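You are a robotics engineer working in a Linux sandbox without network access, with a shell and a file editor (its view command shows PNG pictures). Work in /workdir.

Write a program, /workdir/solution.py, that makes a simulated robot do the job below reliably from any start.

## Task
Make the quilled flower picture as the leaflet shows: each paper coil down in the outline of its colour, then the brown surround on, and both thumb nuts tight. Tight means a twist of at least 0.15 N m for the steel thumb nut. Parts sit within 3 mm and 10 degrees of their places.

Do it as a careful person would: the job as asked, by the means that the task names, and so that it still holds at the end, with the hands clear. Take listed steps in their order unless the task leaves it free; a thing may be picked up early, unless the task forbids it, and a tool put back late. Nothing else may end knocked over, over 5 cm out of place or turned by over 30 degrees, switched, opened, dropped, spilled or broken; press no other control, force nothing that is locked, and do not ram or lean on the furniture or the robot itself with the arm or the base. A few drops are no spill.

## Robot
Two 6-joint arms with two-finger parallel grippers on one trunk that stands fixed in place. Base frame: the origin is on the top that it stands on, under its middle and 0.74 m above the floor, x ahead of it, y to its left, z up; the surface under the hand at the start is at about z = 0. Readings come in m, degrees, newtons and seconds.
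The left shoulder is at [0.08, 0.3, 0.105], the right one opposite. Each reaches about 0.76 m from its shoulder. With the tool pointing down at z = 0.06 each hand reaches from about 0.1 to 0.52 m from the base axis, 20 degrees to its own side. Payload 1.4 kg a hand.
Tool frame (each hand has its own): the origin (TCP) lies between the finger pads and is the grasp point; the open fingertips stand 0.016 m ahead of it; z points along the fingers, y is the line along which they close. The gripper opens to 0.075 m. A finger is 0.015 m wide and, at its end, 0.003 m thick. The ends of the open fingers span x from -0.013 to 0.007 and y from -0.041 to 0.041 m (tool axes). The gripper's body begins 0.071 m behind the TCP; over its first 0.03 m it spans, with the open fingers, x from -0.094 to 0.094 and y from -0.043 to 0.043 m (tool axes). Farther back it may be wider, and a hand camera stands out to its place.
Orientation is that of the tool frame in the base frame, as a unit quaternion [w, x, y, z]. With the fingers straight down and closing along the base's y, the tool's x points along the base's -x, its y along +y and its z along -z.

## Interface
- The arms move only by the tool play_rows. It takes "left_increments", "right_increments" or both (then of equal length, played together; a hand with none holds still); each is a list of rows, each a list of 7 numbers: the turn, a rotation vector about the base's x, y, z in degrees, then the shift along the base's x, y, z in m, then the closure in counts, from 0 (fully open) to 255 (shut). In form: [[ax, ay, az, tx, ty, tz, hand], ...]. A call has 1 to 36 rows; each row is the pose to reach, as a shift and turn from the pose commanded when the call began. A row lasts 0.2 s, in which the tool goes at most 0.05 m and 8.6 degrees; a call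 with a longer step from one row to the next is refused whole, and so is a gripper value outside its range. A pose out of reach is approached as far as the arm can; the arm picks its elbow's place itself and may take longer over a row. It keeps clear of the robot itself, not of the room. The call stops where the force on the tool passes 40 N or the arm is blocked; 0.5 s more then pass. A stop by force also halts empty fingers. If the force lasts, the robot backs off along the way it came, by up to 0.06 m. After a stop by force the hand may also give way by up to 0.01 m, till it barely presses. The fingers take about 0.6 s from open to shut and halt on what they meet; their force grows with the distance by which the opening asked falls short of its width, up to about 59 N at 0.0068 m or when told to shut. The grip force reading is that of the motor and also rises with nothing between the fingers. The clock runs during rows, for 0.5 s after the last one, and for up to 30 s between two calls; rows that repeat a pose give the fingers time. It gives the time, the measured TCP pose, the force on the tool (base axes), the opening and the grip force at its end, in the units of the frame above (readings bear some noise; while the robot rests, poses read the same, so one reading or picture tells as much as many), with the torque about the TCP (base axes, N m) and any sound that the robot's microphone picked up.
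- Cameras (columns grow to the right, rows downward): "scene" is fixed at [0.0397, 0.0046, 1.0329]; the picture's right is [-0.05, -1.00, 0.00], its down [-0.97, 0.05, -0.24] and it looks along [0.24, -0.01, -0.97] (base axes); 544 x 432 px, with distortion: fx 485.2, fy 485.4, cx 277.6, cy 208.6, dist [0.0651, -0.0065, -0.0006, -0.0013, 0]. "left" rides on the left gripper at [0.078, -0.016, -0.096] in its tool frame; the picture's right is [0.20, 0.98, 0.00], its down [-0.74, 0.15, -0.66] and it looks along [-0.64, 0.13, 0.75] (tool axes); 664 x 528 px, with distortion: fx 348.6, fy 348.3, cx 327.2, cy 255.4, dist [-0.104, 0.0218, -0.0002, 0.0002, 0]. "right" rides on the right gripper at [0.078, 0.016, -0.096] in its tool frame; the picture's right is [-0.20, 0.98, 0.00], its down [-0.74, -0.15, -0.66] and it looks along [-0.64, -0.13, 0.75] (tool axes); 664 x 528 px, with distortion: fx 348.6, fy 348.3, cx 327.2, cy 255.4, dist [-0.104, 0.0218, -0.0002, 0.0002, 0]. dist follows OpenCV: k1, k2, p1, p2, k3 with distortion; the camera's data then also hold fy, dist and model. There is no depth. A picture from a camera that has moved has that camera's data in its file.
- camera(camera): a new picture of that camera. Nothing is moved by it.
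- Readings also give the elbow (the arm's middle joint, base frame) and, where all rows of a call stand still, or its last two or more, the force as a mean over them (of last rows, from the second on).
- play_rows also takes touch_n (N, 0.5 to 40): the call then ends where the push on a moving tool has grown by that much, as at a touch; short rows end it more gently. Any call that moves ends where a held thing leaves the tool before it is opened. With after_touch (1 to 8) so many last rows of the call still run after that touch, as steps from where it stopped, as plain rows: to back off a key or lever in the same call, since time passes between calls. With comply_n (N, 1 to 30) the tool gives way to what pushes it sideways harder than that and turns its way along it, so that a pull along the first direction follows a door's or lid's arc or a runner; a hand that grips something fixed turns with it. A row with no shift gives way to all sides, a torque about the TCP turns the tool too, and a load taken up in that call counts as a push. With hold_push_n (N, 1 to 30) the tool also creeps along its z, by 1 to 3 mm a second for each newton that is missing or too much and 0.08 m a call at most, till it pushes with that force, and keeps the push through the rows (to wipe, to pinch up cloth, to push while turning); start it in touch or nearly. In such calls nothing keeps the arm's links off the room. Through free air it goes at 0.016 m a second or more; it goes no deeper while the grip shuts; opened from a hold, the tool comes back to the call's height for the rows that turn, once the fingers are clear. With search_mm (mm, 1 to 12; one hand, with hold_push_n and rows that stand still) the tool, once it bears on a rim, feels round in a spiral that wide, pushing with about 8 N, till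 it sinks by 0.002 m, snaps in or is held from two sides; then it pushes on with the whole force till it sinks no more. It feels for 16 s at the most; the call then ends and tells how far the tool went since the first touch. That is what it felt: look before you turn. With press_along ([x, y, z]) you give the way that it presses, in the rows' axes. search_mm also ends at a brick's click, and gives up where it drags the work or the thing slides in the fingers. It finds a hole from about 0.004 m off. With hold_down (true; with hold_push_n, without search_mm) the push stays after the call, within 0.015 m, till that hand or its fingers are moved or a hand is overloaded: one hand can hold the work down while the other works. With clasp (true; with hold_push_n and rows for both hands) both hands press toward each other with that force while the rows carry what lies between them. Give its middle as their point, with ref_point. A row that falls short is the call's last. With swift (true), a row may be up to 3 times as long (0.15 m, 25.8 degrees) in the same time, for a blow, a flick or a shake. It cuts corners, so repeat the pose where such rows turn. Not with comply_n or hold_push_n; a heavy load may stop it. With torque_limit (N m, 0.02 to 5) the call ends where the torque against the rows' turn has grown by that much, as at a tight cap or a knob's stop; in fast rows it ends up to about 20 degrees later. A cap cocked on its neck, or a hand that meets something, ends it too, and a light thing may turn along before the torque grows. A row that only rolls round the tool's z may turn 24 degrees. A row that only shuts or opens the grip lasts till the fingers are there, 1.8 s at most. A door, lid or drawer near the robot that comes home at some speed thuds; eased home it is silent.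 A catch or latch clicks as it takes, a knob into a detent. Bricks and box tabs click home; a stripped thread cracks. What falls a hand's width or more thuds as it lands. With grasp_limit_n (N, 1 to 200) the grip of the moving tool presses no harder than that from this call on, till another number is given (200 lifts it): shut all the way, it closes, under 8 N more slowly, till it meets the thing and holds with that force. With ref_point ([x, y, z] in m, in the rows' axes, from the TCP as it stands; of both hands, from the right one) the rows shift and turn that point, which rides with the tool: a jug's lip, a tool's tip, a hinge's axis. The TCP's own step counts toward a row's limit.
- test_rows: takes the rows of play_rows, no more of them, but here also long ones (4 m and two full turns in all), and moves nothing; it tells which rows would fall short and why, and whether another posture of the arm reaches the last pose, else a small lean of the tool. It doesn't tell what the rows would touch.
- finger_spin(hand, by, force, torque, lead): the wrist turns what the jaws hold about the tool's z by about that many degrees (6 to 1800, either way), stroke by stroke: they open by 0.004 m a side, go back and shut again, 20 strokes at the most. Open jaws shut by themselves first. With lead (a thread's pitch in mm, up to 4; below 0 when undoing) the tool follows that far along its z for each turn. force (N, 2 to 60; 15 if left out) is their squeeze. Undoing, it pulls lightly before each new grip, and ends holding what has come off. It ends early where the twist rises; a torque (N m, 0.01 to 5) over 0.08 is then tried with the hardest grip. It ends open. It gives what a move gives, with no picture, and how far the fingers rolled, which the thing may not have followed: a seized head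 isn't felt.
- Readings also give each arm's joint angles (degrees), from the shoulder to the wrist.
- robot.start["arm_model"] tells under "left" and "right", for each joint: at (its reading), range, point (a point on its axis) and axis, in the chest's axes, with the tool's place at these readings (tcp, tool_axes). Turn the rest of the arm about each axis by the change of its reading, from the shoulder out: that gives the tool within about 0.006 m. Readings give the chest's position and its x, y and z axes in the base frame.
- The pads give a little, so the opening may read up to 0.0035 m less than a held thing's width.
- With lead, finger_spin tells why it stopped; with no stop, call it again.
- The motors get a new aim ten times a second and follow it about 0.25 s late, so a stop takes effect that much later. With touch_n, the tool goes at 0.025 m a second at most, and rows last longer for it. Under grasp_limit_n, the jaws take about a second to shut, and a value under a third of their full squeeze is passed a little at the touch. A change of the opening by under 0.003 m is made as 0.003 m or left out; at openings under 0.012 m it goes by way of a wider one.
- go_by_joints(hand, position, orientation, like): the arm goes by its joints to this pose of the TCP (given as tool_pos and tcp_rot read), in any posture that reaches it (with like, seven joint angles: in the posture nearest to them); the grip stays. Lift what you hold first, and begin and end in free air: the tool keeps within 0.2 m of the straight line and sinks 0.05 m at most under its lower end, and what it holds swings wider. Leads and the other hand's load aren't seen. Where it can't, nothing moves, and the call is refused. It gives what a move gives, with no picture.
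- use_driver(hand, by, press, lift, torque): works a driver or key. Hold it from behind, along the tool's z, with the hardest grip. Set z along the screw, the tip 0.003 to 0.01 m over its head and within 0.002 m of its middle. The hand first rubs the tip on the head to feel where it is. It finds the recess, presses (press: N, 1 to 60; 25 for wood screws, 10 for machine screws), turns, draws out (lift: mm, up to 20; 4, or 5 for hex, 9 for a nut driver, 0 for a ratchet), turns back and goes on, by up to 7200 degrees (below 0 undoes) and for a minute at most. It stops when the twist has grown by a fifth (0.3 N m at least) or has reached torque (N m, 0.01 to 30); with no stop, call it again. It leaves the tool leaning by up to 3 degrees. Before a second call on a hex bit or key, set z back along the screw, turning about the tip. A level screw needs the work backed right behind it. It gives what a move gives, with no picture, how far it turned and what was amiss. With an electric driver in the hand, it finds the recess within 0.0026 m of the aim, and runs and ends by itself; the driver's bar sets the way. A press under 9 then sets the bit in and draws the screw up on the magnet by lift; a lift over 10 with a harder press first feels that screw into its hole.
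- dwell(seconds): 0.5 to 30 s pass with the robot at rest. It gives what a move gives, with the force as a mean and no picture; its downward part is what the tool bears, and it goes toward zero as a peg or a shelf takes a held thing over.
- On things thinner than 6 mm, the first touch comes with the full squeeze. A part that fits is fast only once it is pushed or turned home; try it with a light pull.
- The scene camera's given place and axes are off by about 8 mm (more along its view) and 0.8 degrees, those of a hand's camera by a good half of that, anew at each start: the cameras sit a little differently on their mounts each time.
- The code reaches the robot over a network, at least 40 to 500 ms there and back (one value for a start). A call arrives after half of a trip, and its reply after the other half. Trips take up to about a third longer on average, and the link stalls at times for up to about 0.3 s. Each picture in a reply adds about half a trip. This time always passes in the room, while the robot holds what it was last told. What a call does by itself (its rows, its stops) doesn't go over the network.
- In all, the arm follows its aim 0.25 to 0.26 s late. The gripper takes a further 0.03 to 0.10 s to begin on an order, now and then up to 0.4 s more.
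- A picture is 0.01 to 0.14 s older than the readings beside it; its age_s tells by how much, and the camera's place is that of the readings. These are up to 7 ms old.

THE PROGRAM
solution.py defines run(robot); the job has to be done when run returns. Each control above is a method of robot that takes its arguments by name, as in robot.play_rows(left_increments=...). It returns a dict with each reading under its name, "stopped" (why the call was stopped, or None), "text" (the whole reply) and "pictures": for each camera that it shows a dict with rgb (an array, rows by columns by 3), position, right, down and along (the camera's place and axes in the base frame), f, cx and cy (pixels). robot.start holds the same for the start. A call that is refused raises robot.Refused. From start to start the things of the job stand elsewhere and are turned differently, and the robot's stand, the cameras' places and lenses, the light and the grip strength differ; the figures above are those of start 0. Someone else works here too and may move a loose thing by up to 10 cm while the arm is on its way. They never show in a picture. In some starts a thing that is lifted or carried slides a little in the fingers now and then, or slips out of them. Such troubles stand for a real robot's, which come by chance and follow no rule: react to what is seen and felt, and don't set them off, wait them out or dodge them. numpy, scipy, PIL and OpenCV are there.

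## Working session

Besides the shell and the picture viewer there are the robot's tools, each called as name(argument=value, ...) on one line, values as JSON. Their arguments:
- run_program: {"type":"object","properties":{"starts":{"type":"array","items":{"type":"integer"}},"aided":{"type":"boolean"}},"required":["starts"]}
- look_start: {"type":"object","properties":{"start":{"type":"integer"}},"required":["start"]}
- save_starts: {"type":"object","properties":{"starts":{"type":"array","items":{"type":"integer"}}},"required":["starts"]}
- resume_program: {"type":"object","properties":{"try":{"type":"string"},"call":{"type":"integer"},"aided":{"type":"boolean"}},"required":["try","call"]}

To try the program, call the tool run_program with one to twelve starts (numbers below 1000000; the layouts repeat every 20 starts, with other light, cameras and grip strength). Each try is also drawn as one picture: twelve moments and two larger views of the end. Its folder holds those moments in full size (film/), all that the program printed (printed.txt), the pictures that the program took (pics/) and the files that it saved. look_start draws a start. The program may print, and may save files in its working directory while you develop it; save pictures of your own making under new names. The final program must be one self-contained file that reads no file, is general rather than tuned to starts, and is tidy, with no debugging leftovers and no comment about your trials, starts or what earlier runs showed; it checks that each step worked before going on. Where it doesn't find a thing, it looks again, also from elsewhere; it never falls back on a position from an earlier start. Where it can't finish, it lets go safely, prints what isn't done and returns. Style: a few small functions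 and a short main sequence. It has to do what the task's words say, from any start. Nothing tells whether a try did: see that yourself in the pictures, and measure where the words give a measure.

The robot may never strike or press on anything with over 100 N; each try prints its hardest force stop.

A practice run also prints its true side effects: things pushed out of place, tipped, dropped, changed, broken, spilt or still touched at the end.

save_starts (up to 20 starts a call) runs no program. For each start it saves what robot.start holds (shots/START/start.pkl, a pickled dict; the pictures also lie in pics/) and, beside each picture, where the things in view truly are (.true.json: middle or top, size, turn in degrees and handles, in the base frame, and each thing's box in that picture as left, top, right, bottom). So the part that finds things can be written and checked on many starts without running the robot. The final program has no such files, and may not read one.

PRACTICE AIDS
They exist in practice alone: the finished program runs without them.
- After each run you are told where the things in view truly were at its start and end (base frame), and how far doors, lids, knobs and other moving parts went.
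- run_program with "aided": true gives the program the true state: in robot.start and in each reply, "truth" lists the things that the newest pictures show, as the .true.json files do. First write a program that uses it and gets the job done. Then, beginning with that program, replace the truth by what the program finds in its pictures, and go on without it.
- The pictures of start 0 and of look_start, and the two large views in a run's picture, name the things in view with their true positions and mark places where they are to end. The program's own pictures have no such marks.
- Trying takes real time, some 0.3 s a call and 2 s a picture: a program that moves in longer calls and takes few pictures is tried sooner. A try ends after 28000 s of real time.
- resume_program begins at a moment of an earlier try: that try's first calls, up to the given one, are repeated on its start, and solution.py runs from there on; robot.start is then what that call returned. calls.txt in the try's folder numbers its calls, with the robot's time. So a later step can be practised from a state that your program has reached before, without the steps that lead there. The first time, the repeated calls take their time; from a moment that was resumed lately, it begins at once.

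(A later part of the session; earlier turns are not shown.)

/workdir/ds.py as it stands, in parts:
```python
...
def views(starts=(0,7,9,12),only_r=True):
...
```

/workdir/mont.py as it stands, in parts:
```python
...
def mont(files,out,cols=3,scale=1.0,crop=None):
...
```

View /workdir/v/b.png

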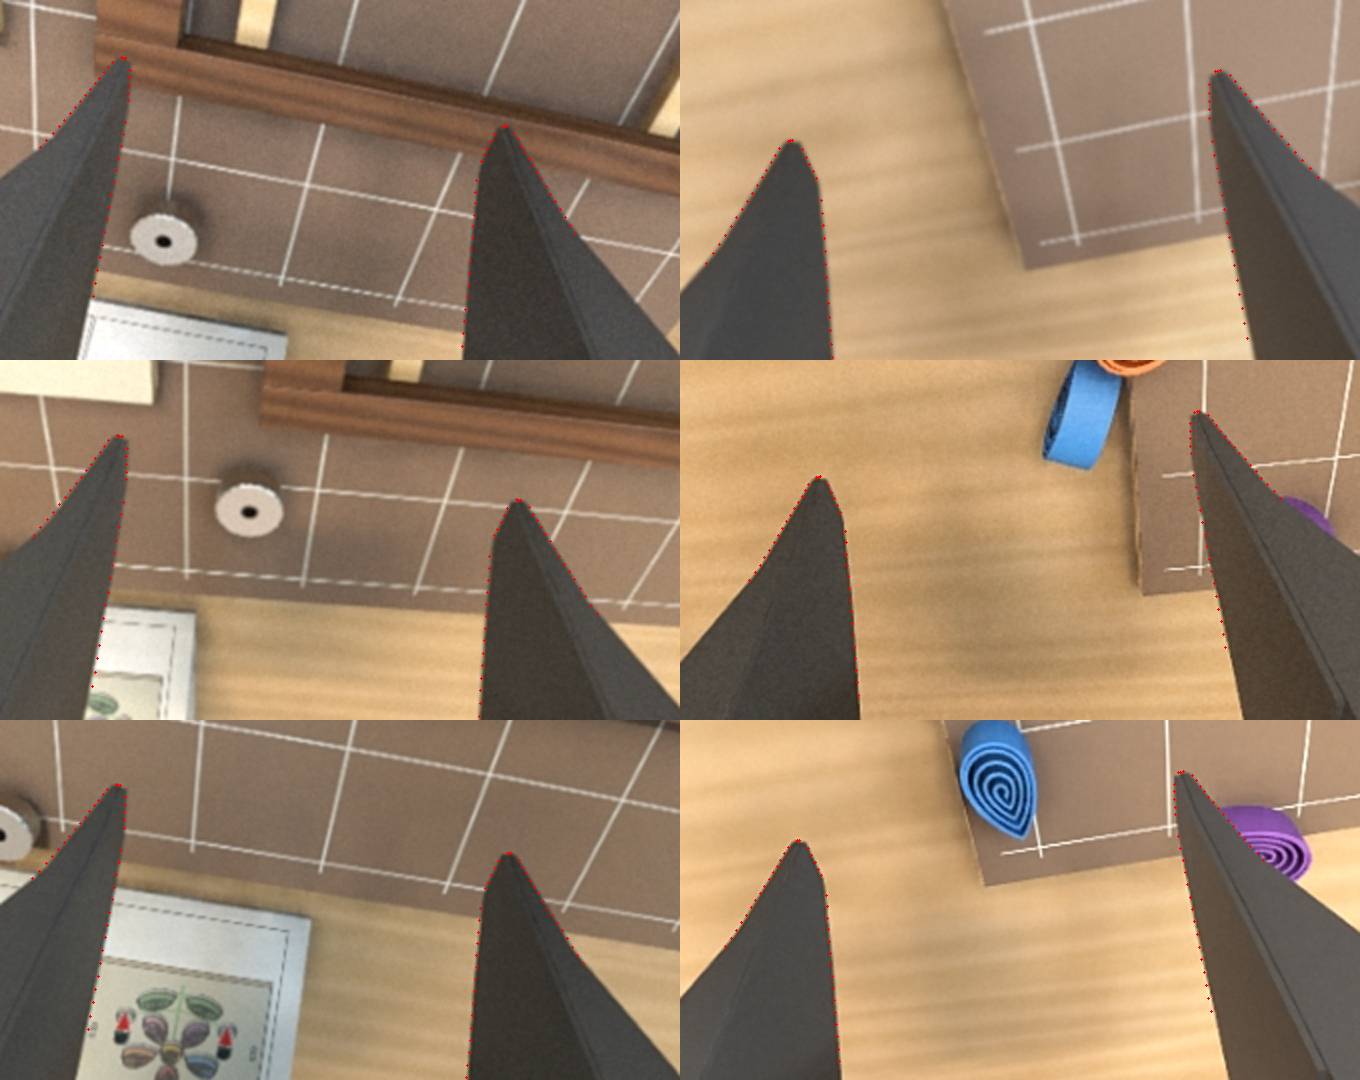

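```bash
cd /workdir; ls -la; cat base.py
```

```text
total 228
drwxr-xr-x  8 agent agent  4096 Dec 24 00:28 .
drwxr-xr-x 22 root  root   4096 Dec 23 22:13 ..
drwxr-xr-x  2 agent agent  4096 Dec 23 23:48 __pycache__
-rw-r--r--  1 agent agent  2970 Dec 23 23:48 base.py
-rw-r--r--  1 agent agent  1965 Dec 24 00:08 ds.py
-rw-r--r--  1 agent agent 54587 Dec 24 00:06 good.pkl
-rw-r--r--  1 agent agent  1470 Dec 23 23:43 kin.py
-rw-r--r--  1 agent agent   854 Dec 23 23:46 mont.py
drwxr-xr-x  2 agent agent  4096 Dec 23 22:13 pics
-rw-r--r--  1 agent agent 69939 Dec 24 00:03 poses.pkl
drwxr-xr-x 10 agent agent  4096 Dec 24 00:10 runs
drwxr-xr-x 22 agent agent  4096 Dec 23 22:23 shots
-rw-r--r--  1 agent agent   693 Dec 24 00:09 solution.py
drwxr-xr-x  3 agent agent  4096 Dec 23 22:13 start0
-rw-r--r--  1 agent agent  1163 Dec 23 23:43 t1.py
-rw-r--r--  1 agent agent   643 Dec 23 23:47 t2.py
-rw-r--r--  1 agent agent   842 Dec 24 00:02 t3.py
-rw-r--r--  1 agent agent  2230 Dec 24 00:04 t4.py
-rw-r--r--  1 agent agent  2555 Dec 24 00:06 t5.py
-rw-r--r--  1 agent agent   520 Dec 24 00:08 t6.py
-rw-r--r--  1 agent agent  1663 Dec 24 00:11 t7.py
-rw-r--r--  1 agent agent  3560 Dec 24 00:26 t8.py
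-rw-r--r--  1 agent agent  3496 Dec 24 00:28 t9.py
drwxr-xr-x  2 agent agent  4096 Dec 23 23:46 v
-rw-r--r--  1 agent agent  4947 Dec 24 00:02 vis.py
import numpy as np, pickle, time
from scipy.spatial.transform import Rotation as Rot
def q2R(q): return Rot.from_quat([q[1],q[2],q[3],q[0]]).as_matrix()
DOWN=np.diag([-1.,1,-1])
def Rz(d): return Rot.from_euler('z',d,degrees=True).as_matrix()
def Ry(d): return Rot.from_euler('y',d,degrees=True).as_matrix()
def Rx(d): return Rot.from_euler('x',d,degrees=True).as_matrix()
LOG=[]
def save(name='log.pkl'):
    pickle.dump(LOG,open(name,'wb'))
class Arm:
    def __init__(s,robot,side):
        s.robot=robot; s.side=side; s.r=robot.start
        s.p=np.array(s.r[side+'_tool_pos']); s.R=q2R(s.r[side+'_tcp_rot']); s.g=0
    def pos(s): return np.array(s.r[s.side+'_tool_pos'])
    def rot(s): return q2R(s.r[s.side+'_tcp_rot'])
    def go(s,p=None,R=None,g=None,step=0.03,hold=1,tag='',**kw):
        p=s.p if p is None else np.array(p,float); R=s.R if R is None else R; g=s.g if g is None else g
        rv=Rot.from_matrix(R@s.R.T).as_rotvec(degrees=True); d=p-s.p
        n=int(max(1,np.ceil(np.linalg.norm(d)/step),np.ceil(np.linalg.norm(rv)/8)))
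        rows=[[*map(float,rv*min(1,(i+1)/n)),*map(float,d*min(1,(i+1)/n)),g] for i in range(n+hold)]
        t=time.time()
        s.r=s.robot.play_rows(**{s.side+'_increments':rows},**kw)
        s.p=p; s.R=R; s.g=g
        e=Rot.from_matrix(s.rot()@R.T).as_rotvec(degrees=True)
        print(tag,s.side,'cmd',p.round(4),'err',((s.pos()-p)*1000).round(1),e.round(1),'w',s.r[s.side+'_grip_width'],'F',s.r[s.side+'_ft_force'],s.r['stopped'],list(s.r.get('pictures',{})),'%.1f'%(time.time()-t))
        LOG.append((tag,p,R,g,{k:v for k,v in s.r.items()}))
        return s.r
def snap(robot,cam,tag,arm=None):
    r=robot.camera(camera=cam)
    LOG.append(('pic',tag,cam,r['pictures'][cam],None if arm is None else dict(arm.r),r.get('truth')))
    return r['pictures'][cam]
from kin import Kin, IDX
def joints(A): return np.radians(np.array(A.r[A.side+'_joint angles'])[IDX])
def travel(A,p,R,g=None,tag='',hold=1):
    if not hasattr(A,'k'): A.k=Kin(A.robot.start,A.side)
    k=A.k; g=A.g if g is None else g
    q0=k.ik(A.p,A.R,joints(A)); q1=k.ik(np.array(p,float),R,k.at)
    if k.margin(q1)<1.5: print('unreachable',tag); return False
    zmin=min(A.p[2],p[2])
    n=1
    while True:
        W=[k.fk(q0+(q1-q0)*i/n) for i in range(n+1)]
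        W=[(np.r_[w[0][:2],max(w[0][2],zmin-0.003)],w[1]) for w in W]
        if all(np.linalg.norm(a[0]-b[0])<0.04 and Rot.from_matrix(a[1]@b[1].T).magnitude()<np.radians(8) for a,b in zip(W,W[1:])): break
        n+=1
    W=W[1:]+[W[-1]]*hold
    while W:
        part,W=W[:20],W[20:]
        rows=[[*map(float,Rot.from_matrix(w[1]@A.R.T).as_rotvec(degrees=True)),*map(float,w[0]-A.p),g] for w in part]
        A.r=A.robot.play_rows(**{A.side+'_increments':rows}); A.p,A.R=part[-1]; A.g=g
        if 'out of reach' in A.r['text'] or A.r['stopped']:
            print(A.r['text']); A.p=A.pos(); A.R=A.rot(); return False
    LOG.append((tag,A.p,A.R,g,dict(A.r)))
    return True
```

```bash
cd /workdir; cat kin.py vis.py ds.py; cat t5.py
```

```text
import numpy as np, pickle
from scipy.spatial.transform import Rotation as Rot
IDX=[0,1,3,4,5,6]
def axrot(a,t):
    K=np.array([[0,-a[2],a[1]],[a[2],0,-a[0]],[-a[1],a[0],0]])
    return np.eye(3)+np.sin(t)*K+(1-np.cos(t))*K@K
class Kin:
    def __init__(s,start,side):
        m=start['arm_model'][side]; c=np.array(start['chest position'])
        s.at=np.radians(np.array(m['at'])[IDX]); s.rng=np.radians(np.array(m['range'])[IDX])
        s.pt=np.array(m['point'])[IDX]+c; s.ax=np.array(m['axis'])[IDX]; s.ax/=np.linalg.norm(s.ax,axis=1)[:,None]
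        s.tcp=np.array(m['tcp'])+c; s.R0=np.array(m['tool_axes']).T
    def fk(s,q,jac=False):
        R=np.eye(3); t=np.zeros(3); A=[];P=[]
        for i in range(6):
            a=R@s.ax[i]; p=R@s.pt[i]+t; A.append(a);P.append(p)
            Q=axrot(a,q[i]-s.at[i]); R=Q@R; t=Q@(t-p)+p
        x=R@s.tcp+t; Rt=R@s.R0
        if not jac: return x,Rt
        A=np.array(A);P=np.array(P)
        return x,Rt,np.vstack([np.cross(A,x-P).T,A.T]),P
    def ik(s,p,R,q=None):
        q=s.at.copy() if q is None else q.copy()
        for _ in range(60):
            x,Rt,J,_P=s.fk(q,True)
            e=np.r_[p-x,Rot.from_matrix(R@Rt.T).as_rotvec()]
            if np.abs(e).max()<1e-5: return q
            d=np.linalg.solve(J.T@J+1e-5*np.eye(6),J.T@e)
            q+=d*min(1,0.4/np.abs(d).max())
        return None
    def margin(s,q): return -99 if q is None else np.degrees(min((q-s.rng[:,0]).min(),(s.rng[:,1]-q).min()))
import numpy as np, cv2, pickle
from scipy.spatial.transform import Rotation as Rot
from scipy.optimize import least_squares
class Cam:
    def __init__(s,pic):
        s.rgb=pic['rgb']; s.p=np.array(pic['position'],float)
        s.R=Rot.from_matrix(np.array([pic['right'],pic['down'],pic['along']]).T).as_matrix()
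        s.K=np.array([[pic['f'],0,pic['cx']],[0,pic.get('fy',pic['f']),pic['cy']],[0,0,1.]]); s.d=np.array(pic.get('dist',np.zeros(5)),float)
        s.p0=s.p.copy(); s.R0=s.R.copy()
    def proj(s,P,p=None,R=None):
        c=(np.asarray(P,float)-(s.p if p is None else p))@(s.R if R is None else R)
        z=np.maximum(c[...,2],1e-3); x=c[...,0]/z; y=c[...,1]/z
        r2=np.minimum(x*x+y*y,3); k1,k2,p1,p2,k3=s.d; g=1+k1*r2+k2*r2*r2+k3*r2**3
        return np.stack([(x*g+2*p1*x*y+p2*(r2+2*x*x))*s.K[0,0]+s.K[0,2],(y*g+p1*(r2+2*y*y)+2*p2*x*y)*s.K[1,1]+s.K[1,2]],-1)
    def rays(s,uv):
        n=cv2.undistortPointsIter(np.asarray(uv,float).reshape(-1,1,2),s.K,s.d,None,None,(3,30,1e-9)).reshape(-1,2)
        return np.c_[n,np.ones(len(n))]@s.R.T
    def plane(s,uv,z):
        d=s.rays(uv); return s.p+d*((z-s.p[2])/d[:,2])[:,None]
    def rect(s,x0,x1,y0,y1,z,res):
        xs=np.arange(x1,x0,-res); ys=np.arange(y1,y0,-res)
        P=np.stack(np.broadcast_arrays(xs[:,None],ys[None,:],z),-1)
        uv=s.proj(P).astype(np.float32)
        return cv2.remap(s.rgb,uv[...,0],uv[...,1],cv2.INTER_CUBIC)
def pics(run):
    L=pickle.load(open(run+'/log.pkl','rb'))
    return [e for e in L if e[0]=='pic']
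def sample(img,uv):
    uv=np.asarray(uv,np.float32); sh=uv.shape[:-1]; u=uv.reshape(-1,2)
    n=len(u); pad=(-n)%1000; u=np.vstack([u,np.zeros((pad,2),np.float32)]).reshape(-1,1000,2)
    o=cv2.remap(img,u[...,0],u[...,1],cv2.INTER_LINEAR,borderMode=cv2.BORDER_REPLICATE)
    return o.reshape(-1,*img.shape[2:])[:n].reshape(*sh,*img.shape[2:])
def grid_pts(b,step=0.005):
    P=[];T=[]
    for x in np.arange(-0.15,0.151,0.05):
        for y in np.arange(-0.385,0.385,step): P.append((x,y));T.append((0,1,0))
    for y in np.arange(-0.375,0.376,0.05):
        for x in np.arange(-0.15,0.15,step): P.append((x,y));T.append((1,0,0))
    P=np.array(P);T=np.array(T,float)
    k=~((np.abs(P[:,0]+0.045)<0.11)&((np.abs(P[:,1])<0.125)))
    return np.c_[P[k]+b[:2],np.full(k.sum(),0.016)],T[k]
def ridge(cam,img,P,T,W,reach):
    uv=cam.proj(P); t=cam.proj(P+T*1e-4)-uv; t/=np.linalg.norm(t,axis=1)[:,None]+1e-12; n=np.c_[-t[:,1],t[:,0]]
    S=np.cross(T,[0,0,1.]); w=np.abs(((cam.proj(P+S*1e-4)-uv)*n).sum(1))*W/1e-4/2+2.0
    s=np.arange(-reach,reach+.1,0.5)
    def prof(off): return sum(sample(img,uv[:,None]+(s[None]+off[:,None])[...,None]*n[:,None]+k*t[:,None]) for k in(-1.5,0,1.5))/3
    c=prof(0*w); a=prof(-w); b=prof(w)
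    r=c-np.maximum(a,b); i=r.argmax(1); idx=np.arange(len(P))
    sym=(prof(-w*.3)+prof(w*.3)+c)/3-(a+b)/2
    i=np.where(np.abs(s[None]-s[i][:,None])<=1.5,sym,-9).argmax(1)
    j=np.clip(i,1,len(s)-2); y0,y1,y2=sym[idx,j-1],sym[idx,j],sym[idx,j+1]
    off=s[j]+0.5*np.clip((y0-y2)/(2*(y0-2*y1+y2)-1e-9),-1,1)
    h,wd=img.shape[:2]
    ok=(i==j)&(uv[:,0]>6)&(uv[:,0]<wd-6)&(uv[:,1]>6)&(uv[:,1]<h-6)
    return uv+off[:,None]*n,n,np.where(ok,r[idx,j],0)
def infront(cam,P):
    c=(P-cam.p)@cam.R; uv=cam.proj(P); h,w=cam.rgb.shape[:2]
    return (c[:,2]>0.03)&(np.hypot(c[:,0],c[:,1])<1.45*c[:,2])&(uv[:,0]>3)&(uv[:,0]<w-3)&(uv[:,1]>3)&(uv[:,1]<h-3)
def solve(cam,P,uv,n,sc,prior=(0.02,0.1)):
    p,R=cam.p.copy(),cam.R.copy()
    def f(x): return np.r_[((cam.proj(P,p+x[:3],Rot.from_rotvec(x[3:]).as_matrix()@R)-uv)*n).sum(1),x[:3]/prior[0]*.3,x[3:]/prior[1]*.3]
    r=least_squares(f,np.zeros(6),loss='cauchy',f_scale=sc,x_scale=[1e-3]*3+[5e-3]*3,max_nfev=20)
    cam.p=p+r.x[:3]; cam.R=Rot.from_rotvec(r.x[3:]).as_matrix()@R
    return r.fun[:-6]
def white(rgb): return np.log(rgb.min(2).astype(np.float32)+20)
def fit_grid(cam,b,sched=((12,4),(8,2),(5,1),(3,.5),(3,.3))):
    img=white(cam.rgb); P0,T0=grid_pts(b)
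    for reach,sc in sched:
        k=infront(cam,P0)&(np.linalg.norm(P0-cam.p,axis=1)<0.4); P,T=P0[k],T0[k]
        if len(P)<30: return 0,9
        uv,n,r=ridge(cam,img,P,T,0.001,reach); k=r>0.13
        if k.sum()<20: return 0,9
        e=solve(cam,P[k],uv[k],n[k],sc)
    return (np.abs(e)<0.7).sum(),np.median(np.abs(e))
def coarse(cam,b,span=6):
    img=white(cam.rgb); th=cv2.morphologyEx(img,cv2.MORPH_TOPHAT,np.ones((9,9)))
    m=cv2.distanceTransform((th<0.25).astype(np.uint8),cv2.DIST_L2,3); m=np.exp(-m*m/50)
    P,T=grid_pts(b,0.0125); P=P[infront(cam,P)&(np.linalg.norm(P-cam.p,axis=1)<0.35)]
    if len(P)<10: return []
    out=[]
    for c in np.arange(-span,span+.1,2):
      for a in np.arange(-span,span+.1,1):
        for bb in np.arange(-span,span+.1,1):
            R=cam.R@Rot.from_rotvec([a,bb,c],degrees=True).as_matrix()
            out.append((sample(m,cam.proj(P,None,R)).sum(),R))
    out.sort(key=lambda o:-o[0]); return [o[1] for o in out[:12:3]]
from vis import *
def views(starts=(0,7,9,12),only_r=True):
    good=pickle.load(open('good.pkl','rb')); V=[]
    for s in starts:
        L=pickle.load(open(f'runs/005_start{s}/log.pkl','rb')); st=L[0][1]
        pc=np.array([t for t in st['truth'] if t['name']=='picture panel'][0]['centre']); pc[2]=0
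        for i,e in enumerate(L):
            if e[0]=='pic' and (s,i) in good and (e[1]=='r' or not only_r):
                c=Cam(e[3]); c.p,c.R=good[s,i]; c.p=c.p-pc; c.side=e[2]; c.r=e[4]; c.s=s; c.pc=pc; c.truth=st['truth']; c.i=i; V.append(c)
    return V
def stack(V,x0,x1,y0,y1,z,res,maxd=0.26):
    xs=np.arange(x1,x0,-res); ys=np.arange(y1,y0,-res)
    P=np.stack(np.broadcast_arrays(xs[:,None],ys[None,:],z),-1); S=np.zeros(P.shape); S2=S.copy(); N=np.zeros(P.shape[:2])
    for c in V:
        ok=infront(c,P.reshape(-1,3)).reshape(P.shape[:2])&(np.linalg.norm(P-c.p,axis=2)<maxd)
        if ok.sum()<100: continue
        uv=c.proj(P).astype(np.float32); ok&=(uv[...,1]<190)|((uv[...,1]<300)&(np.abs(uv[...,0]-330)>170))
        im=cv2.remap(c.rgb,uv[...,0],uv[...,1],cv2.INTER_CUBIC).astype(float)
        S+=im*ok[...,None]; S2+=im*im*ok[...,None]; N+=ok
    N=np.maximum(N,1)[...,None]
    return (S/N).astype(np.uint8)
import copy
def ruler(im,x1,y1,res,st=0.005):
    im=np.ascontiguousarray(im[:,:,::-1])
    for x in np.arange(np.floor(x1/st)*st,x1-im.shape[0]*res,-st):
        for y in np.arange(np.floor(y1/st)*st,y1-im.shape[1]*res,-st):
            u,v=int(round((y1-y)/res)),int(round((x1-x)/res)); cv2.circle(im,(u,v),1,(255,255,255),-1)
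            if v<st/res: cv2.putText(im,'%d'%round(y*1000),(u-8,10),0,0.35,(255,255,255))
        cv2.putText(im,'%d'%round(x*1000),(0,v+4),0,0.35,(255,255,255))
    return im
def local(V,t):
    out=[]; R=Rot.from_euler('z',t['yaw'],degrees=True).as_matrix()
    for c in V:
        d=copy.copy(c); o=np.array(t['centre'])-c.pc; o[2]=0; d.p=R.T@(c.p-o); d.R=R.T@c.R; out.append(d)
    return out
from vis import *; from kin import *; from base import q2R
np.set_printoptions(linewidth=200,suppress=True)
good=pickle.load(open('good.pkl','rb'))
DATA={}
for s in (0,7,9,12):
  L=pickle.load(open(f'runs/005_start{s}/log.pkl','rb')); st=L[0][1]
  for side in('left','right'):
    K=Kin(st,side); D=[]; qprev=K.at; play=np.zeros(6)
    for i,e in enumerate(L):
        if e[0]!='pic' or e[2]!=side: continue
        c=Cam(e[3]); q=np.radians(np.array(e[4][side+'_joint angles'])[IDX])
        play=np.clip(play+(q-qprev)/np.radians(0.2),-1,1); qprev=q
        if (s,i) not in good: continue
        p,R=good[s,i]; x,Rt,J,P=K.fk(q,True); A=J[3:].T
        tip=c.R0.T@(x-c.p0)
        y=np.r_[p+R@tip-x,Rot.from_matrix(R@c.R0.T).as_rotvec()]
        com=[(P[1]+P[2])/2,(P[2]+P[3])/2,P[4],(P[5]*2+x)/3]; mass=[1.2,1.0,0.5,0.9]; first=[1,2,3,5]
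        tau=np.array([sum(m*9.8*np.cross(cc-P[j],[0,0,-1])@A[j] for cc,m,f in zip(com,mass,first) if f>=j) for j in range(6)])
        def tw(Rm,o): return np.block([[Rm,np.array([np.cross(a,x-o) for a in Rm.T]).T],[np.zeros((3,3)),Rm]])
        F=dict(off=J*0.05,mount=tw(Rt,c.p0)*np.r_[[.005]*3,[.01]*3],sag=J*tau*0.01,play=J*play*0.003,base=tw(np.eye(3),P[0])*np.r_[[.005]*3,[.01]*3],
          gain=J*(q-K.at)*0.02,sin=np.c_[J*np.sin(q),J*np.cos(q)]*0.02,sin2=np.c_[J*np.sin(2*q),J*np.cos(2*q)]*0.01,
          links=np.array([np.r_[(P[j+1]-P[j]),0,0,0] for j in(0,1,2,3,4)]).T*0.02,gp=J*np.tanh(tau/0.05)*0.003)
        Rl=[np.eye(3)]
        for j in range(6): Rl.append(Rl[-1]@axrot(K.ax[j],q[j]-K.at[j]))
        F['geo']=np.hstack([tw(Rl[j],P[j])*np.r_[[.002]*3,[.005]*3] for j in range(1,6)])
        D.append((F,y,e[1],i))
    DATA[s,side]=D
W=np.r_[[1/0.0005]*3,[1/0.002]*3]
for names in (['off','mount','sag','play'],['off','mount','sag','play','base'],['off','mount','sag','play','gain'],['off','mount','sag','play','sin'],['off','mount','sag','play','sin','sin2'],['off','mount','sag','play','base','geo'],['off','mount','sag','play','sin','sin2','base','geo','gp']):
    al=[]
    for key,D in DATA.items():
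        X=np.array([np.hstack([d[0][n] for n in names])*W[:,None] for d in D]); Y=np.array([d[1]*W for d in D])
        grp=np.cumsum([d[2]=='r' for d in D]); E=[]
        for g in set(grp):
            a=X[grp!=g].reshape(-1,X.shape[2]); w=np.linalg.solve(a.T@a+np.eye(a.shape[1]),a.T@Y[grp!=g].ravel())
            E.append(((Y-X@w)/W)[grp==g][0])
        al.append(np.sqrt((np.array(E)**2).mean(0))*np.r_[[1000]*3,[57.3]*3])
    print(names,np.mean(al,0).round(2),np.max(al,0).round(2))
```

```bash
cd /workdir; cat t8.py t9.py; cat mont.py; ls runs runs/005_start0 shots/0 shots/0/pics; cat shots/1/pics/000_scene.true.json | head -c 2500
```

```text
from ds import *; from mont import mont
from scipy.optimize import minimize
np.set_printoptions(suppress=True,linewidth=200)
res=0.0001
def outline(t,L,W,a,b):
    u=np.cos(t); m=(2*a/(a+b))**a*(2*b/(a+b))**b
    return np.c_[L*u,np.sign(np.sin(t))*W*(1+u)**a*(1-u)**b/m]
def rot(P,x): c,s=np.cos(x[2]),np.sin(x[2]); return P@np.array([[c,s],[-s,c]])+x[:2]
def NM(cost,x0,st):
    x0=np.array(x0,float)
    for k in range(2): x0=minimize(cost,x0,method='Nelder-Mead',options=dict(initial_simplex=np.vstack([x0,x0+np.diag(st)]),maxfev=3000)).x
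    return x0
V9=views((9,)); V0=views((0,)); V12=views((12,)); out=[]
for name,W_,i,L,W,a,b,t0,N in (('petal',V9,3,20,12,.83,.48,np.pi,4),('leaf',V9,6,23,9,.8,.8,0,3),('centre',V0,0,12,12,.5,.5,0,4),('bud',V9,7,9,9,.5,.5,0,3)):
    im=stack(local(W_,W_[0].truth[i]),-0.026,0.026,-0.016,0.016,0.033,res,0.22); g=im.astype(np.float32).sum(2); g=cv2.GaussianBlur(g,(0,0),3)
    def px(P,x): P=rot(P,x); return np.c_[(16-P[:,1])*10,(26-P[:,0])*10]
    def curves(x):
        t=np.linspace(0.2,N-0.5,500); s=x[5]+(x[6]-x[5])*t/N
        return outline(t*6.283+t0,L-.7,W-.7,x[3],x[4])*s[:,None],outline(np.linspace(0,6.283,100),L-.7,W-.7,x[3],x[4])
    def cost(x):
        A,B=curves(x); return -sample(g,px(A,x)).mean()-0.3*sample(g,px(B,x)).mean()
    x=NM(cost,[0,0,0,a,b,.06,1] if name!='bud' else [-.4,.6,0,a,b,.06,1],[.2,.2,.02,.03,.03,.01,.01]); print(name,x.round(3),cost(x))
# rims
V=views((0,7,9,12))
for s in (0,7,9,12):
  im=stack([c for c in V if c.s==s],-0.1,0.1,-0.1,0.1,0.0349,res,0.2); g=cv2.GaussianBlur(im[...,2].astype(np.float32),(0,0),2)
  def px(P): return np.c_[(100-P[:,1])*10,(100-P[:,0])*10]
  print('start',s)
  for name,c,L,W,a,b in [('centre',(20,0,np.pi/2),12,12,.5,.5),('bud',(-24,66,np.pi/2),9,9,.5,.5),('bud',(-24,-66,np.pi/2),9,9,.5,.5),('leaf',(-61,31,np.radians(70)),23,9,.8,.8),('leaf',(-61,-31,np.radians(-70)),23,9,.8,.8)]+[('petal',(20+42*np.cos(k),42*np.sin(k),k),20,12,.83,.475) for k in np.radians([0,72,144,-144,-72])]:
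    def poly(x):
        O=outline(np.arange(14)*np.pi/7,L,W,a,b); e=np.roll(O,-1,0)-O; n=np.c_[e[:,1],-e[:,0]]/np.linalg.norm(e,axis=1)[:,None]
        m=n+np.roll(n,1,0); m/=np.linalg.norm(m,axis=1)[:,None]
        return O+m*(x[3]/np.maximum((m*n).sum(1),0.01)**x[4])[:,None]
    def cost(x):
        Q=rot(poly(x),x); e=np.roll(Q,-1,0)-Q; n=np.c_[e[:,1],-e[:,0]]/np.linalg.norm(e,axis=1)[:,None]
        P=Q[:,None]+e[:,None]*np.linspace(.1,.9,6)[None,:,None]
        return (sample(g,px((P+.3*n[:,None]).reshape(-1,2)))-sample(g,px((P-.3*n[:,None]).reshape(-1,2)))).mean()
    x=NM(cost,[c[0]+.4,c[1]+.4,c[2],2.9,0.5],[.2,.2,.01,.1,.2]); 
    if s==0 or name=='centre' or (name=='bud'): print(' ',name,x[:2].round(2),np.degrees(x[2]).round(1),x[3:].round(2),round(float(cost(x)),1))
    cv2.polylines(im,[(px(rot(poly(x),x))*16).astype(np.int32)],True,(255,0,0),1,cv2.LINE_AA,4)
  if s==0: cv2.imwrite('v/a.png',im[100:1850,150:1150,::-1][::2,::2])
# stems
im=stack([c for c in V if c.s==0],-0.1,0.1,-0.1,0.1,0.028,res,0.2); g=im[...,2].astype(float)
for x in (-5,-20,-35,-60,-80):
    p=g[(100-x)*10,950:1050]; w=np.clip(np.median(p[[0,-1]])-p-20,0,None); print('stem',x,(5-(w*np.arange(100)).sum()/w.sum()/10).round(2),(w>w.max()/2).sum()/10)
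for y in (10,20,45,52,-10,-20,-45,-52):
    x0=-45+abs(y)*0.32; p=g[int((100-x0-3)*10):int((100-x0+3)*10),(100-y)*10]; w=np.clip(p.max()-p-30,0,None); print('branch',y,(x0+3-(w*np.arange(len(p))).sum()/w.sum()/10).round(2),(w>w.max()/2).sum()/10)
print('stem end',100-np.nonzero(g[:,997]<150)[0].max()/10)
from vis import *; from base import q2R; from mont import mont
np.set_printoptions(suppress=True,linewidth=200)
C=[]
for s in range(20):
    st=pickle.load(open(f'shots/{s}/start.pkl','rb'))
    for side in('left','right'):
        c=Cam(st['pictures'][side]); R=q2R(st[side+'_tcp_rot']); c.p=R.T@(c.p-st[side+'_tool_pos']); c.R=R.T@c.R; c.p0=c.p.copy(); c.R0=c.R.copy(); c.side=side; c.w=st[side+'_grip_width']; C.append(c)
        if s<3: print(side,(c.p*1000).round(1),c.R[:,2].round(3),c.K[0],c.d)
def model(m,w):
    xf,xb,k,t0,t1,t2,zt=m; P=[];T=[];S=[]
    for s in(1,-1):
        for h in np.linspace(2,30,15):
            P.append((xf,s*(w/2+t0+t1*h+t2*h*h),zt-h));T.append((0,s*(t1+2*t2*h),-1));S.append((0,s,0))
        for h in np.linspace(2,30,15):
            P.append((xb-k*h,s*w/2,zt-h));T.append((-k,0,-1));S.append((0,-s,0))
        for f in np.linspace(.2,.8,5):
            P.append((xf+(xb-xf)*f,s*w/2,zt));T.append((1,0,0));S.append((0,-s,0))
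        for f in (.35,.5,.65):
            P.append((xf,s*(w/2+t0*f),zt));T.append((0,1,0));S.append((0,0,1))
    return np.array(P)/1000,np.array(T,float),np.array(S,float)
def edges(c,P,T,S,reach):
    img=np.log(c.rgb[...,0].astype(np.float32)+20)
    uv=c.proj(P); t=c.proj(P+T*1e-5)-uv; t/=np.linalg.norm(t,axis=1)[:,None]; n=np.c_[-t[:,1],t[:,0]]; n*=np.sign(((c.proj(P+S*1e-5)-uv)*n).sum(1))[:,None]
    s=np.arange(-reach,reach+.1,.25); f=lambda o:sample(img,uv[:,None]+(s+o)[None,:,None]*n[:,None])
    r=(np.exp(f(1))-np.exp(f(-1)))*(np.exp(f(-2))<125); return uv,n,s,r
m=np.array([7.5,-5,.9,2.3,.25,.002,12])
for c in C:
    P,T,S=model(m,c.w*1000); uv,n,s,r=edges(c,P,T,S,45); best=(-1e9,)
    for dz in np.arange(-10,11,1.5):
        p=c.p0+c.R0[:,2]*dz/1000; d0=((c.proj(P,p)-uv)*n).sum(1)
        for dx in range(-24,25,2):
            for dy in range(-30,31,2):
                sc=np.minimum(r[np.arange(len(P)),np.clip(((d0+n@[dx,dy]+45)*4).astype(int),0,len(s)-1)],25).sum()
                if sc>best[0]: best=(sc,p-c.R0[:,0]*dx*.00038-c.R0[:,1]*dy*.00038)
    c.p=best[1]
for it,reach in enumerate((6,4,3,2.5,2.5)):
    obs=[]
    for c in C:
        P,T,S=model(m,c.w*1000); uv,n,s,r=edges(c,P,T,S,reach); i=r.argmax(1); obs.append((uv+s[i][:,None]*n,n,r.max(1)>8))
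    def f(x):
        out=[]; P=model(x[:7],75)[0]
        for j,(c,(uv,n,ok)) in enumerate(zip(C,obs)):
            e=x[7+6*j:13+6*j]; out+= [((c.proj(P,c.p0+e[:3]/1000,Rot.from_rotvec(e[3:],degrees=True).as_matrix()@c.R0)-uv)*n).sum(1)*ok,e[:3]/30,e[3:]/.3*.5]
        return np.concatenate(out+[[(x[0]-x[1]-12.5),(x[2]-.9)*5]])
    x0=np.r_[m,np.concatenate([np.r_[(c.p-c.p0)*1000,Rot.from_matrix(c.R@c.R0.T).as_rotvec(degrees=True)] for c in C])]
    sp=np.zeros((len(f(x0)),len(x0)),bool); sp[:,:7]=1; L=len(obs[0][0])+6
    for j in range(len(C)): sp[j*L:(j+1)*L,7+6*j:13+6*j]=1
    r=least_squares(f,x0,loss='soft_l1',f_scale=.5,jac_sparsity=sp,max_nfev=30,x_scale='jac'); m=r.x[:7]; E=r.x[7:].reshape(-1,6)
    for c,e in zip(C,E): c.p=c.p0+e[:3]/1000; c.R=Rot.from_rotvec(e[3:],degrees=True).as_matrix()@c.R0
    print(m.round(4),np.median(np.abs(r.fun)).round(2),E.mean(0).round(2),E.std(0).round(2))
print(np.median(r.fun[:-2].reshape(len(C),-1),0)[:38].round(1))
out=[]
for c in C[:6]:
    im=cv2.resize(c.rgb[160:340,170:510,::-1],None,fx=2,fy=2,interpolation=cv2.INTER_CUBIC)
    for u in c.proj(model(m,75)[0]): cv2.circle(im,(int((u[0]-170+.25)*2),int((u[1]-160+.25)*2)),1,(0,0,255),-1)
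    out.append(im)
mont(out,'v/b.png',2)
import sys,cv2,numpy as np,glob
def mont(files,out,cols=3,scale=1.0,crop=None):
    ims=[]
    for f in files:
        im=cv2.imread(f) if isinstance(f,str) else f.copy()
        if crop: im=im[crop[1]:crop[3],crop[0]:crop[2]]
        im=cv2.resize(im,None,fx=scale,fy=scale,interpolation=cv2.INTER_CUBIC if scale>1 else cv2.INTER_AREA)
        if isinstance(f,str): cv2.putText(im,f.split('/')[-1][:-4],(5,im.shape[0]-8),0,0.6,(0,0,255),2)
        ims.append(im)
    h=max(i.shape[0] for i in ims); w=max(i.shape[1] for i in ims)
    ims=[cv2.copyMakeBorder(i,0,h-i.shape[0],0,w-i.shape[1],0) for i in ims]
    while len(ims)%cols: ims.append(np.zeros_like(ims[0]))
    cv2.imwrite(out,np.vstack([np.hstack(ims[i:i+cols]) for i in range(0,len(ims),cols)]))
if __name__=='__main__':
    mont(sys.argv[4:],sys.argv[1],int(sys.argv[2]),float(sys.argv[3]))
runs:
002_start1
003_start0
004_start0
005_start0
005_start12
005_start7
005_start9
006_start12

runs/005_start0:
calls.txt
film
film.png
log.pkl
pics
printed.txt
solution.py

shots/0:
pics
start.pkl

shots/0/pics:
000_left.json
000_left.png
000_left.true.json
000_right.json
000_right.png
000_right.true.json
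000_scene.json
000_scene.png
000_scene.true.json
{"time_s": 0.0, "things": [{"name": "centre coil", "centre": [0.189, -0.074, 0.009], "size": [0.024, 0.023, 0.017], "yaw": 66.0, "tilt": 0, "foot_top_z": [0.0, 0.017], "box": [333, 239, 344, 250]}, {"name": "petal coil", "centre": [0.193, -0.155, 0.011], "size": [0.04, 0.024, 0.017], "yaw": 33.0, "tilt": 90, "foot_top_z": [-0.005, 0.026], "box": [364, 237, 378, 254]}, {"name": "petal coil", "centre": [0.41, -0.258, 0.025], "size": [0.04, 0.024, 0.017], "yaw": -59.0, "tilt": 0, "foot_top_z": [0.016, 0.033], "box": [413, 158, 429, 170]}, {"name": "petal coil", "centre": [0.28, -0.024, 0.025], "size": [0.04, 0.024, 0.017], "yaw": 173.0, "tilt": 0, "foot_top_z": [0.016, 0.033], "box": [318, 196, 327, 214]}, {"name": "petal coil", "centre": [0.51, -0.203, 0.025], "size": [0.04, 0.024, 0.017], "yaw": -115.0, "tilt": 0, "foot_top_z": [0.016, 0.033], "box": [394, 119, 410, 131]}, {"name": "petal coil", "centre": [0.451, -0.283, 0.011], "size": [0.04, 0.024, 0.017], "yaw": -26.0, "tilt": 90, "foot_top_z": [-0.005, 0.026], "box": [424, 146, 437, 160]}, {"name": "leaf coil", "centre": [0.436, -0.05, 0.025], "size": [0.046, 0.018, 0.017], "yaw": 0.0, "tilt": 0, "foot_top_z": [0.016, 0.033], "box": [335, 137, 343, 155]}, {"name": "bud coil", "centre": [0.204, -0.229, 0.009], "size": [0.018, 0.018, 0.017], "yaw": 89.0, "tilt": 90, "foot_top_z": [-0.003, 0.021], "box": [397, 241, 405, 250]}, {"name": "leaf coil", "centre": [0.356, -0.103, 0.025], "size": [0.046, 0.018, 0.017], "yaw": 81.0, "tilt": 0, "foot_top_z": [0.016, 0.033], "box": [348, 174, 367, 184]}, {"name": "bud coil", "centre": [0.539, -0.042, 0.025], "size": [0.018, 0.018, 0.017], "yaw": 13.0, "tilt": 0, "foot_top_z": [0.016, 0.033], "box": [336, 103, 344, 112]}, {"name": "picture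 surround", "centre": [0.335, 0.4, 0.03], "size": [0.23, 0.21, 0.012], "yaw": -90.0, "tilt": 0, "foot_top_z": [0.024, 0.036], "box": [104, 119, 209, 210]}, {"name": "steel thumb nut", "centre": [0.481, 0.284, 0.023], "size": [0.025, 0.025, 0.014], "yaw": -69.0, "tilt": 0, "foot_top_z": [0.016, 0.03], "box": [209, 110, 214, 120]}, {"name": "steel thumb nut", "centre": [0.534, 0.188, 0.023], "size": [0.025, 0.025, 0.014], "yaw": -180.0, "tilt": 0, "foot_top_z": [0.016, 0.03], "box": [246, 95, 255, 104]}, {"name": "quilling board", "centre": [0.38, 0.135, 0.013], "size": [0.8, 0.33, 0.025], "yaw": -90.0, "tilt": 0, "foot_top_z": [0.0, 0.025], "box": [97, 82, 426, 243]}, {"name": "picture panel", "centre": [0.335, 0.135, 0.034], "size":
```

View /workdir/start0/pics/000_scene.png

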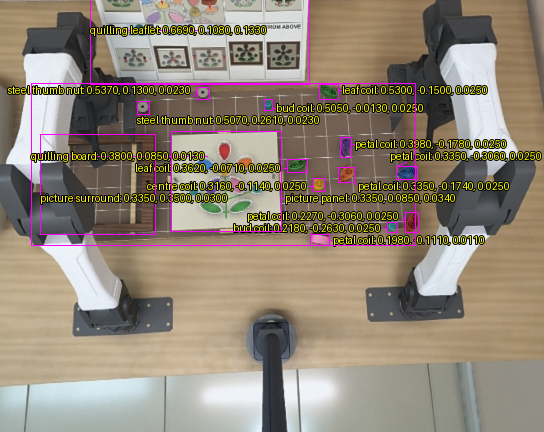

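```bash
cd /workdir; ls runs/005_start0/pics | head -5; ls runs/005_start0/pics | wc -l; cat > t10.py <<'E'
from ds import *; from mont import mont
V=views((0,7))
print(len(V))
ims=[]
for c in V[::7][:12]:
    im=np.ascontiguousarray(c.rgb[...,::-1]); cv2.putText(im,f'{c.s} {c.i} {c.side}',(5,520),0,0.7,(0,0,255),2); ims.append(im)
mont(ims,'v/a.png',4,0.6)
E
python3 t10.py
```

```text
000_left.json
000_left.png
000_right.json
000_right.png
000_scene.json
176
86
```

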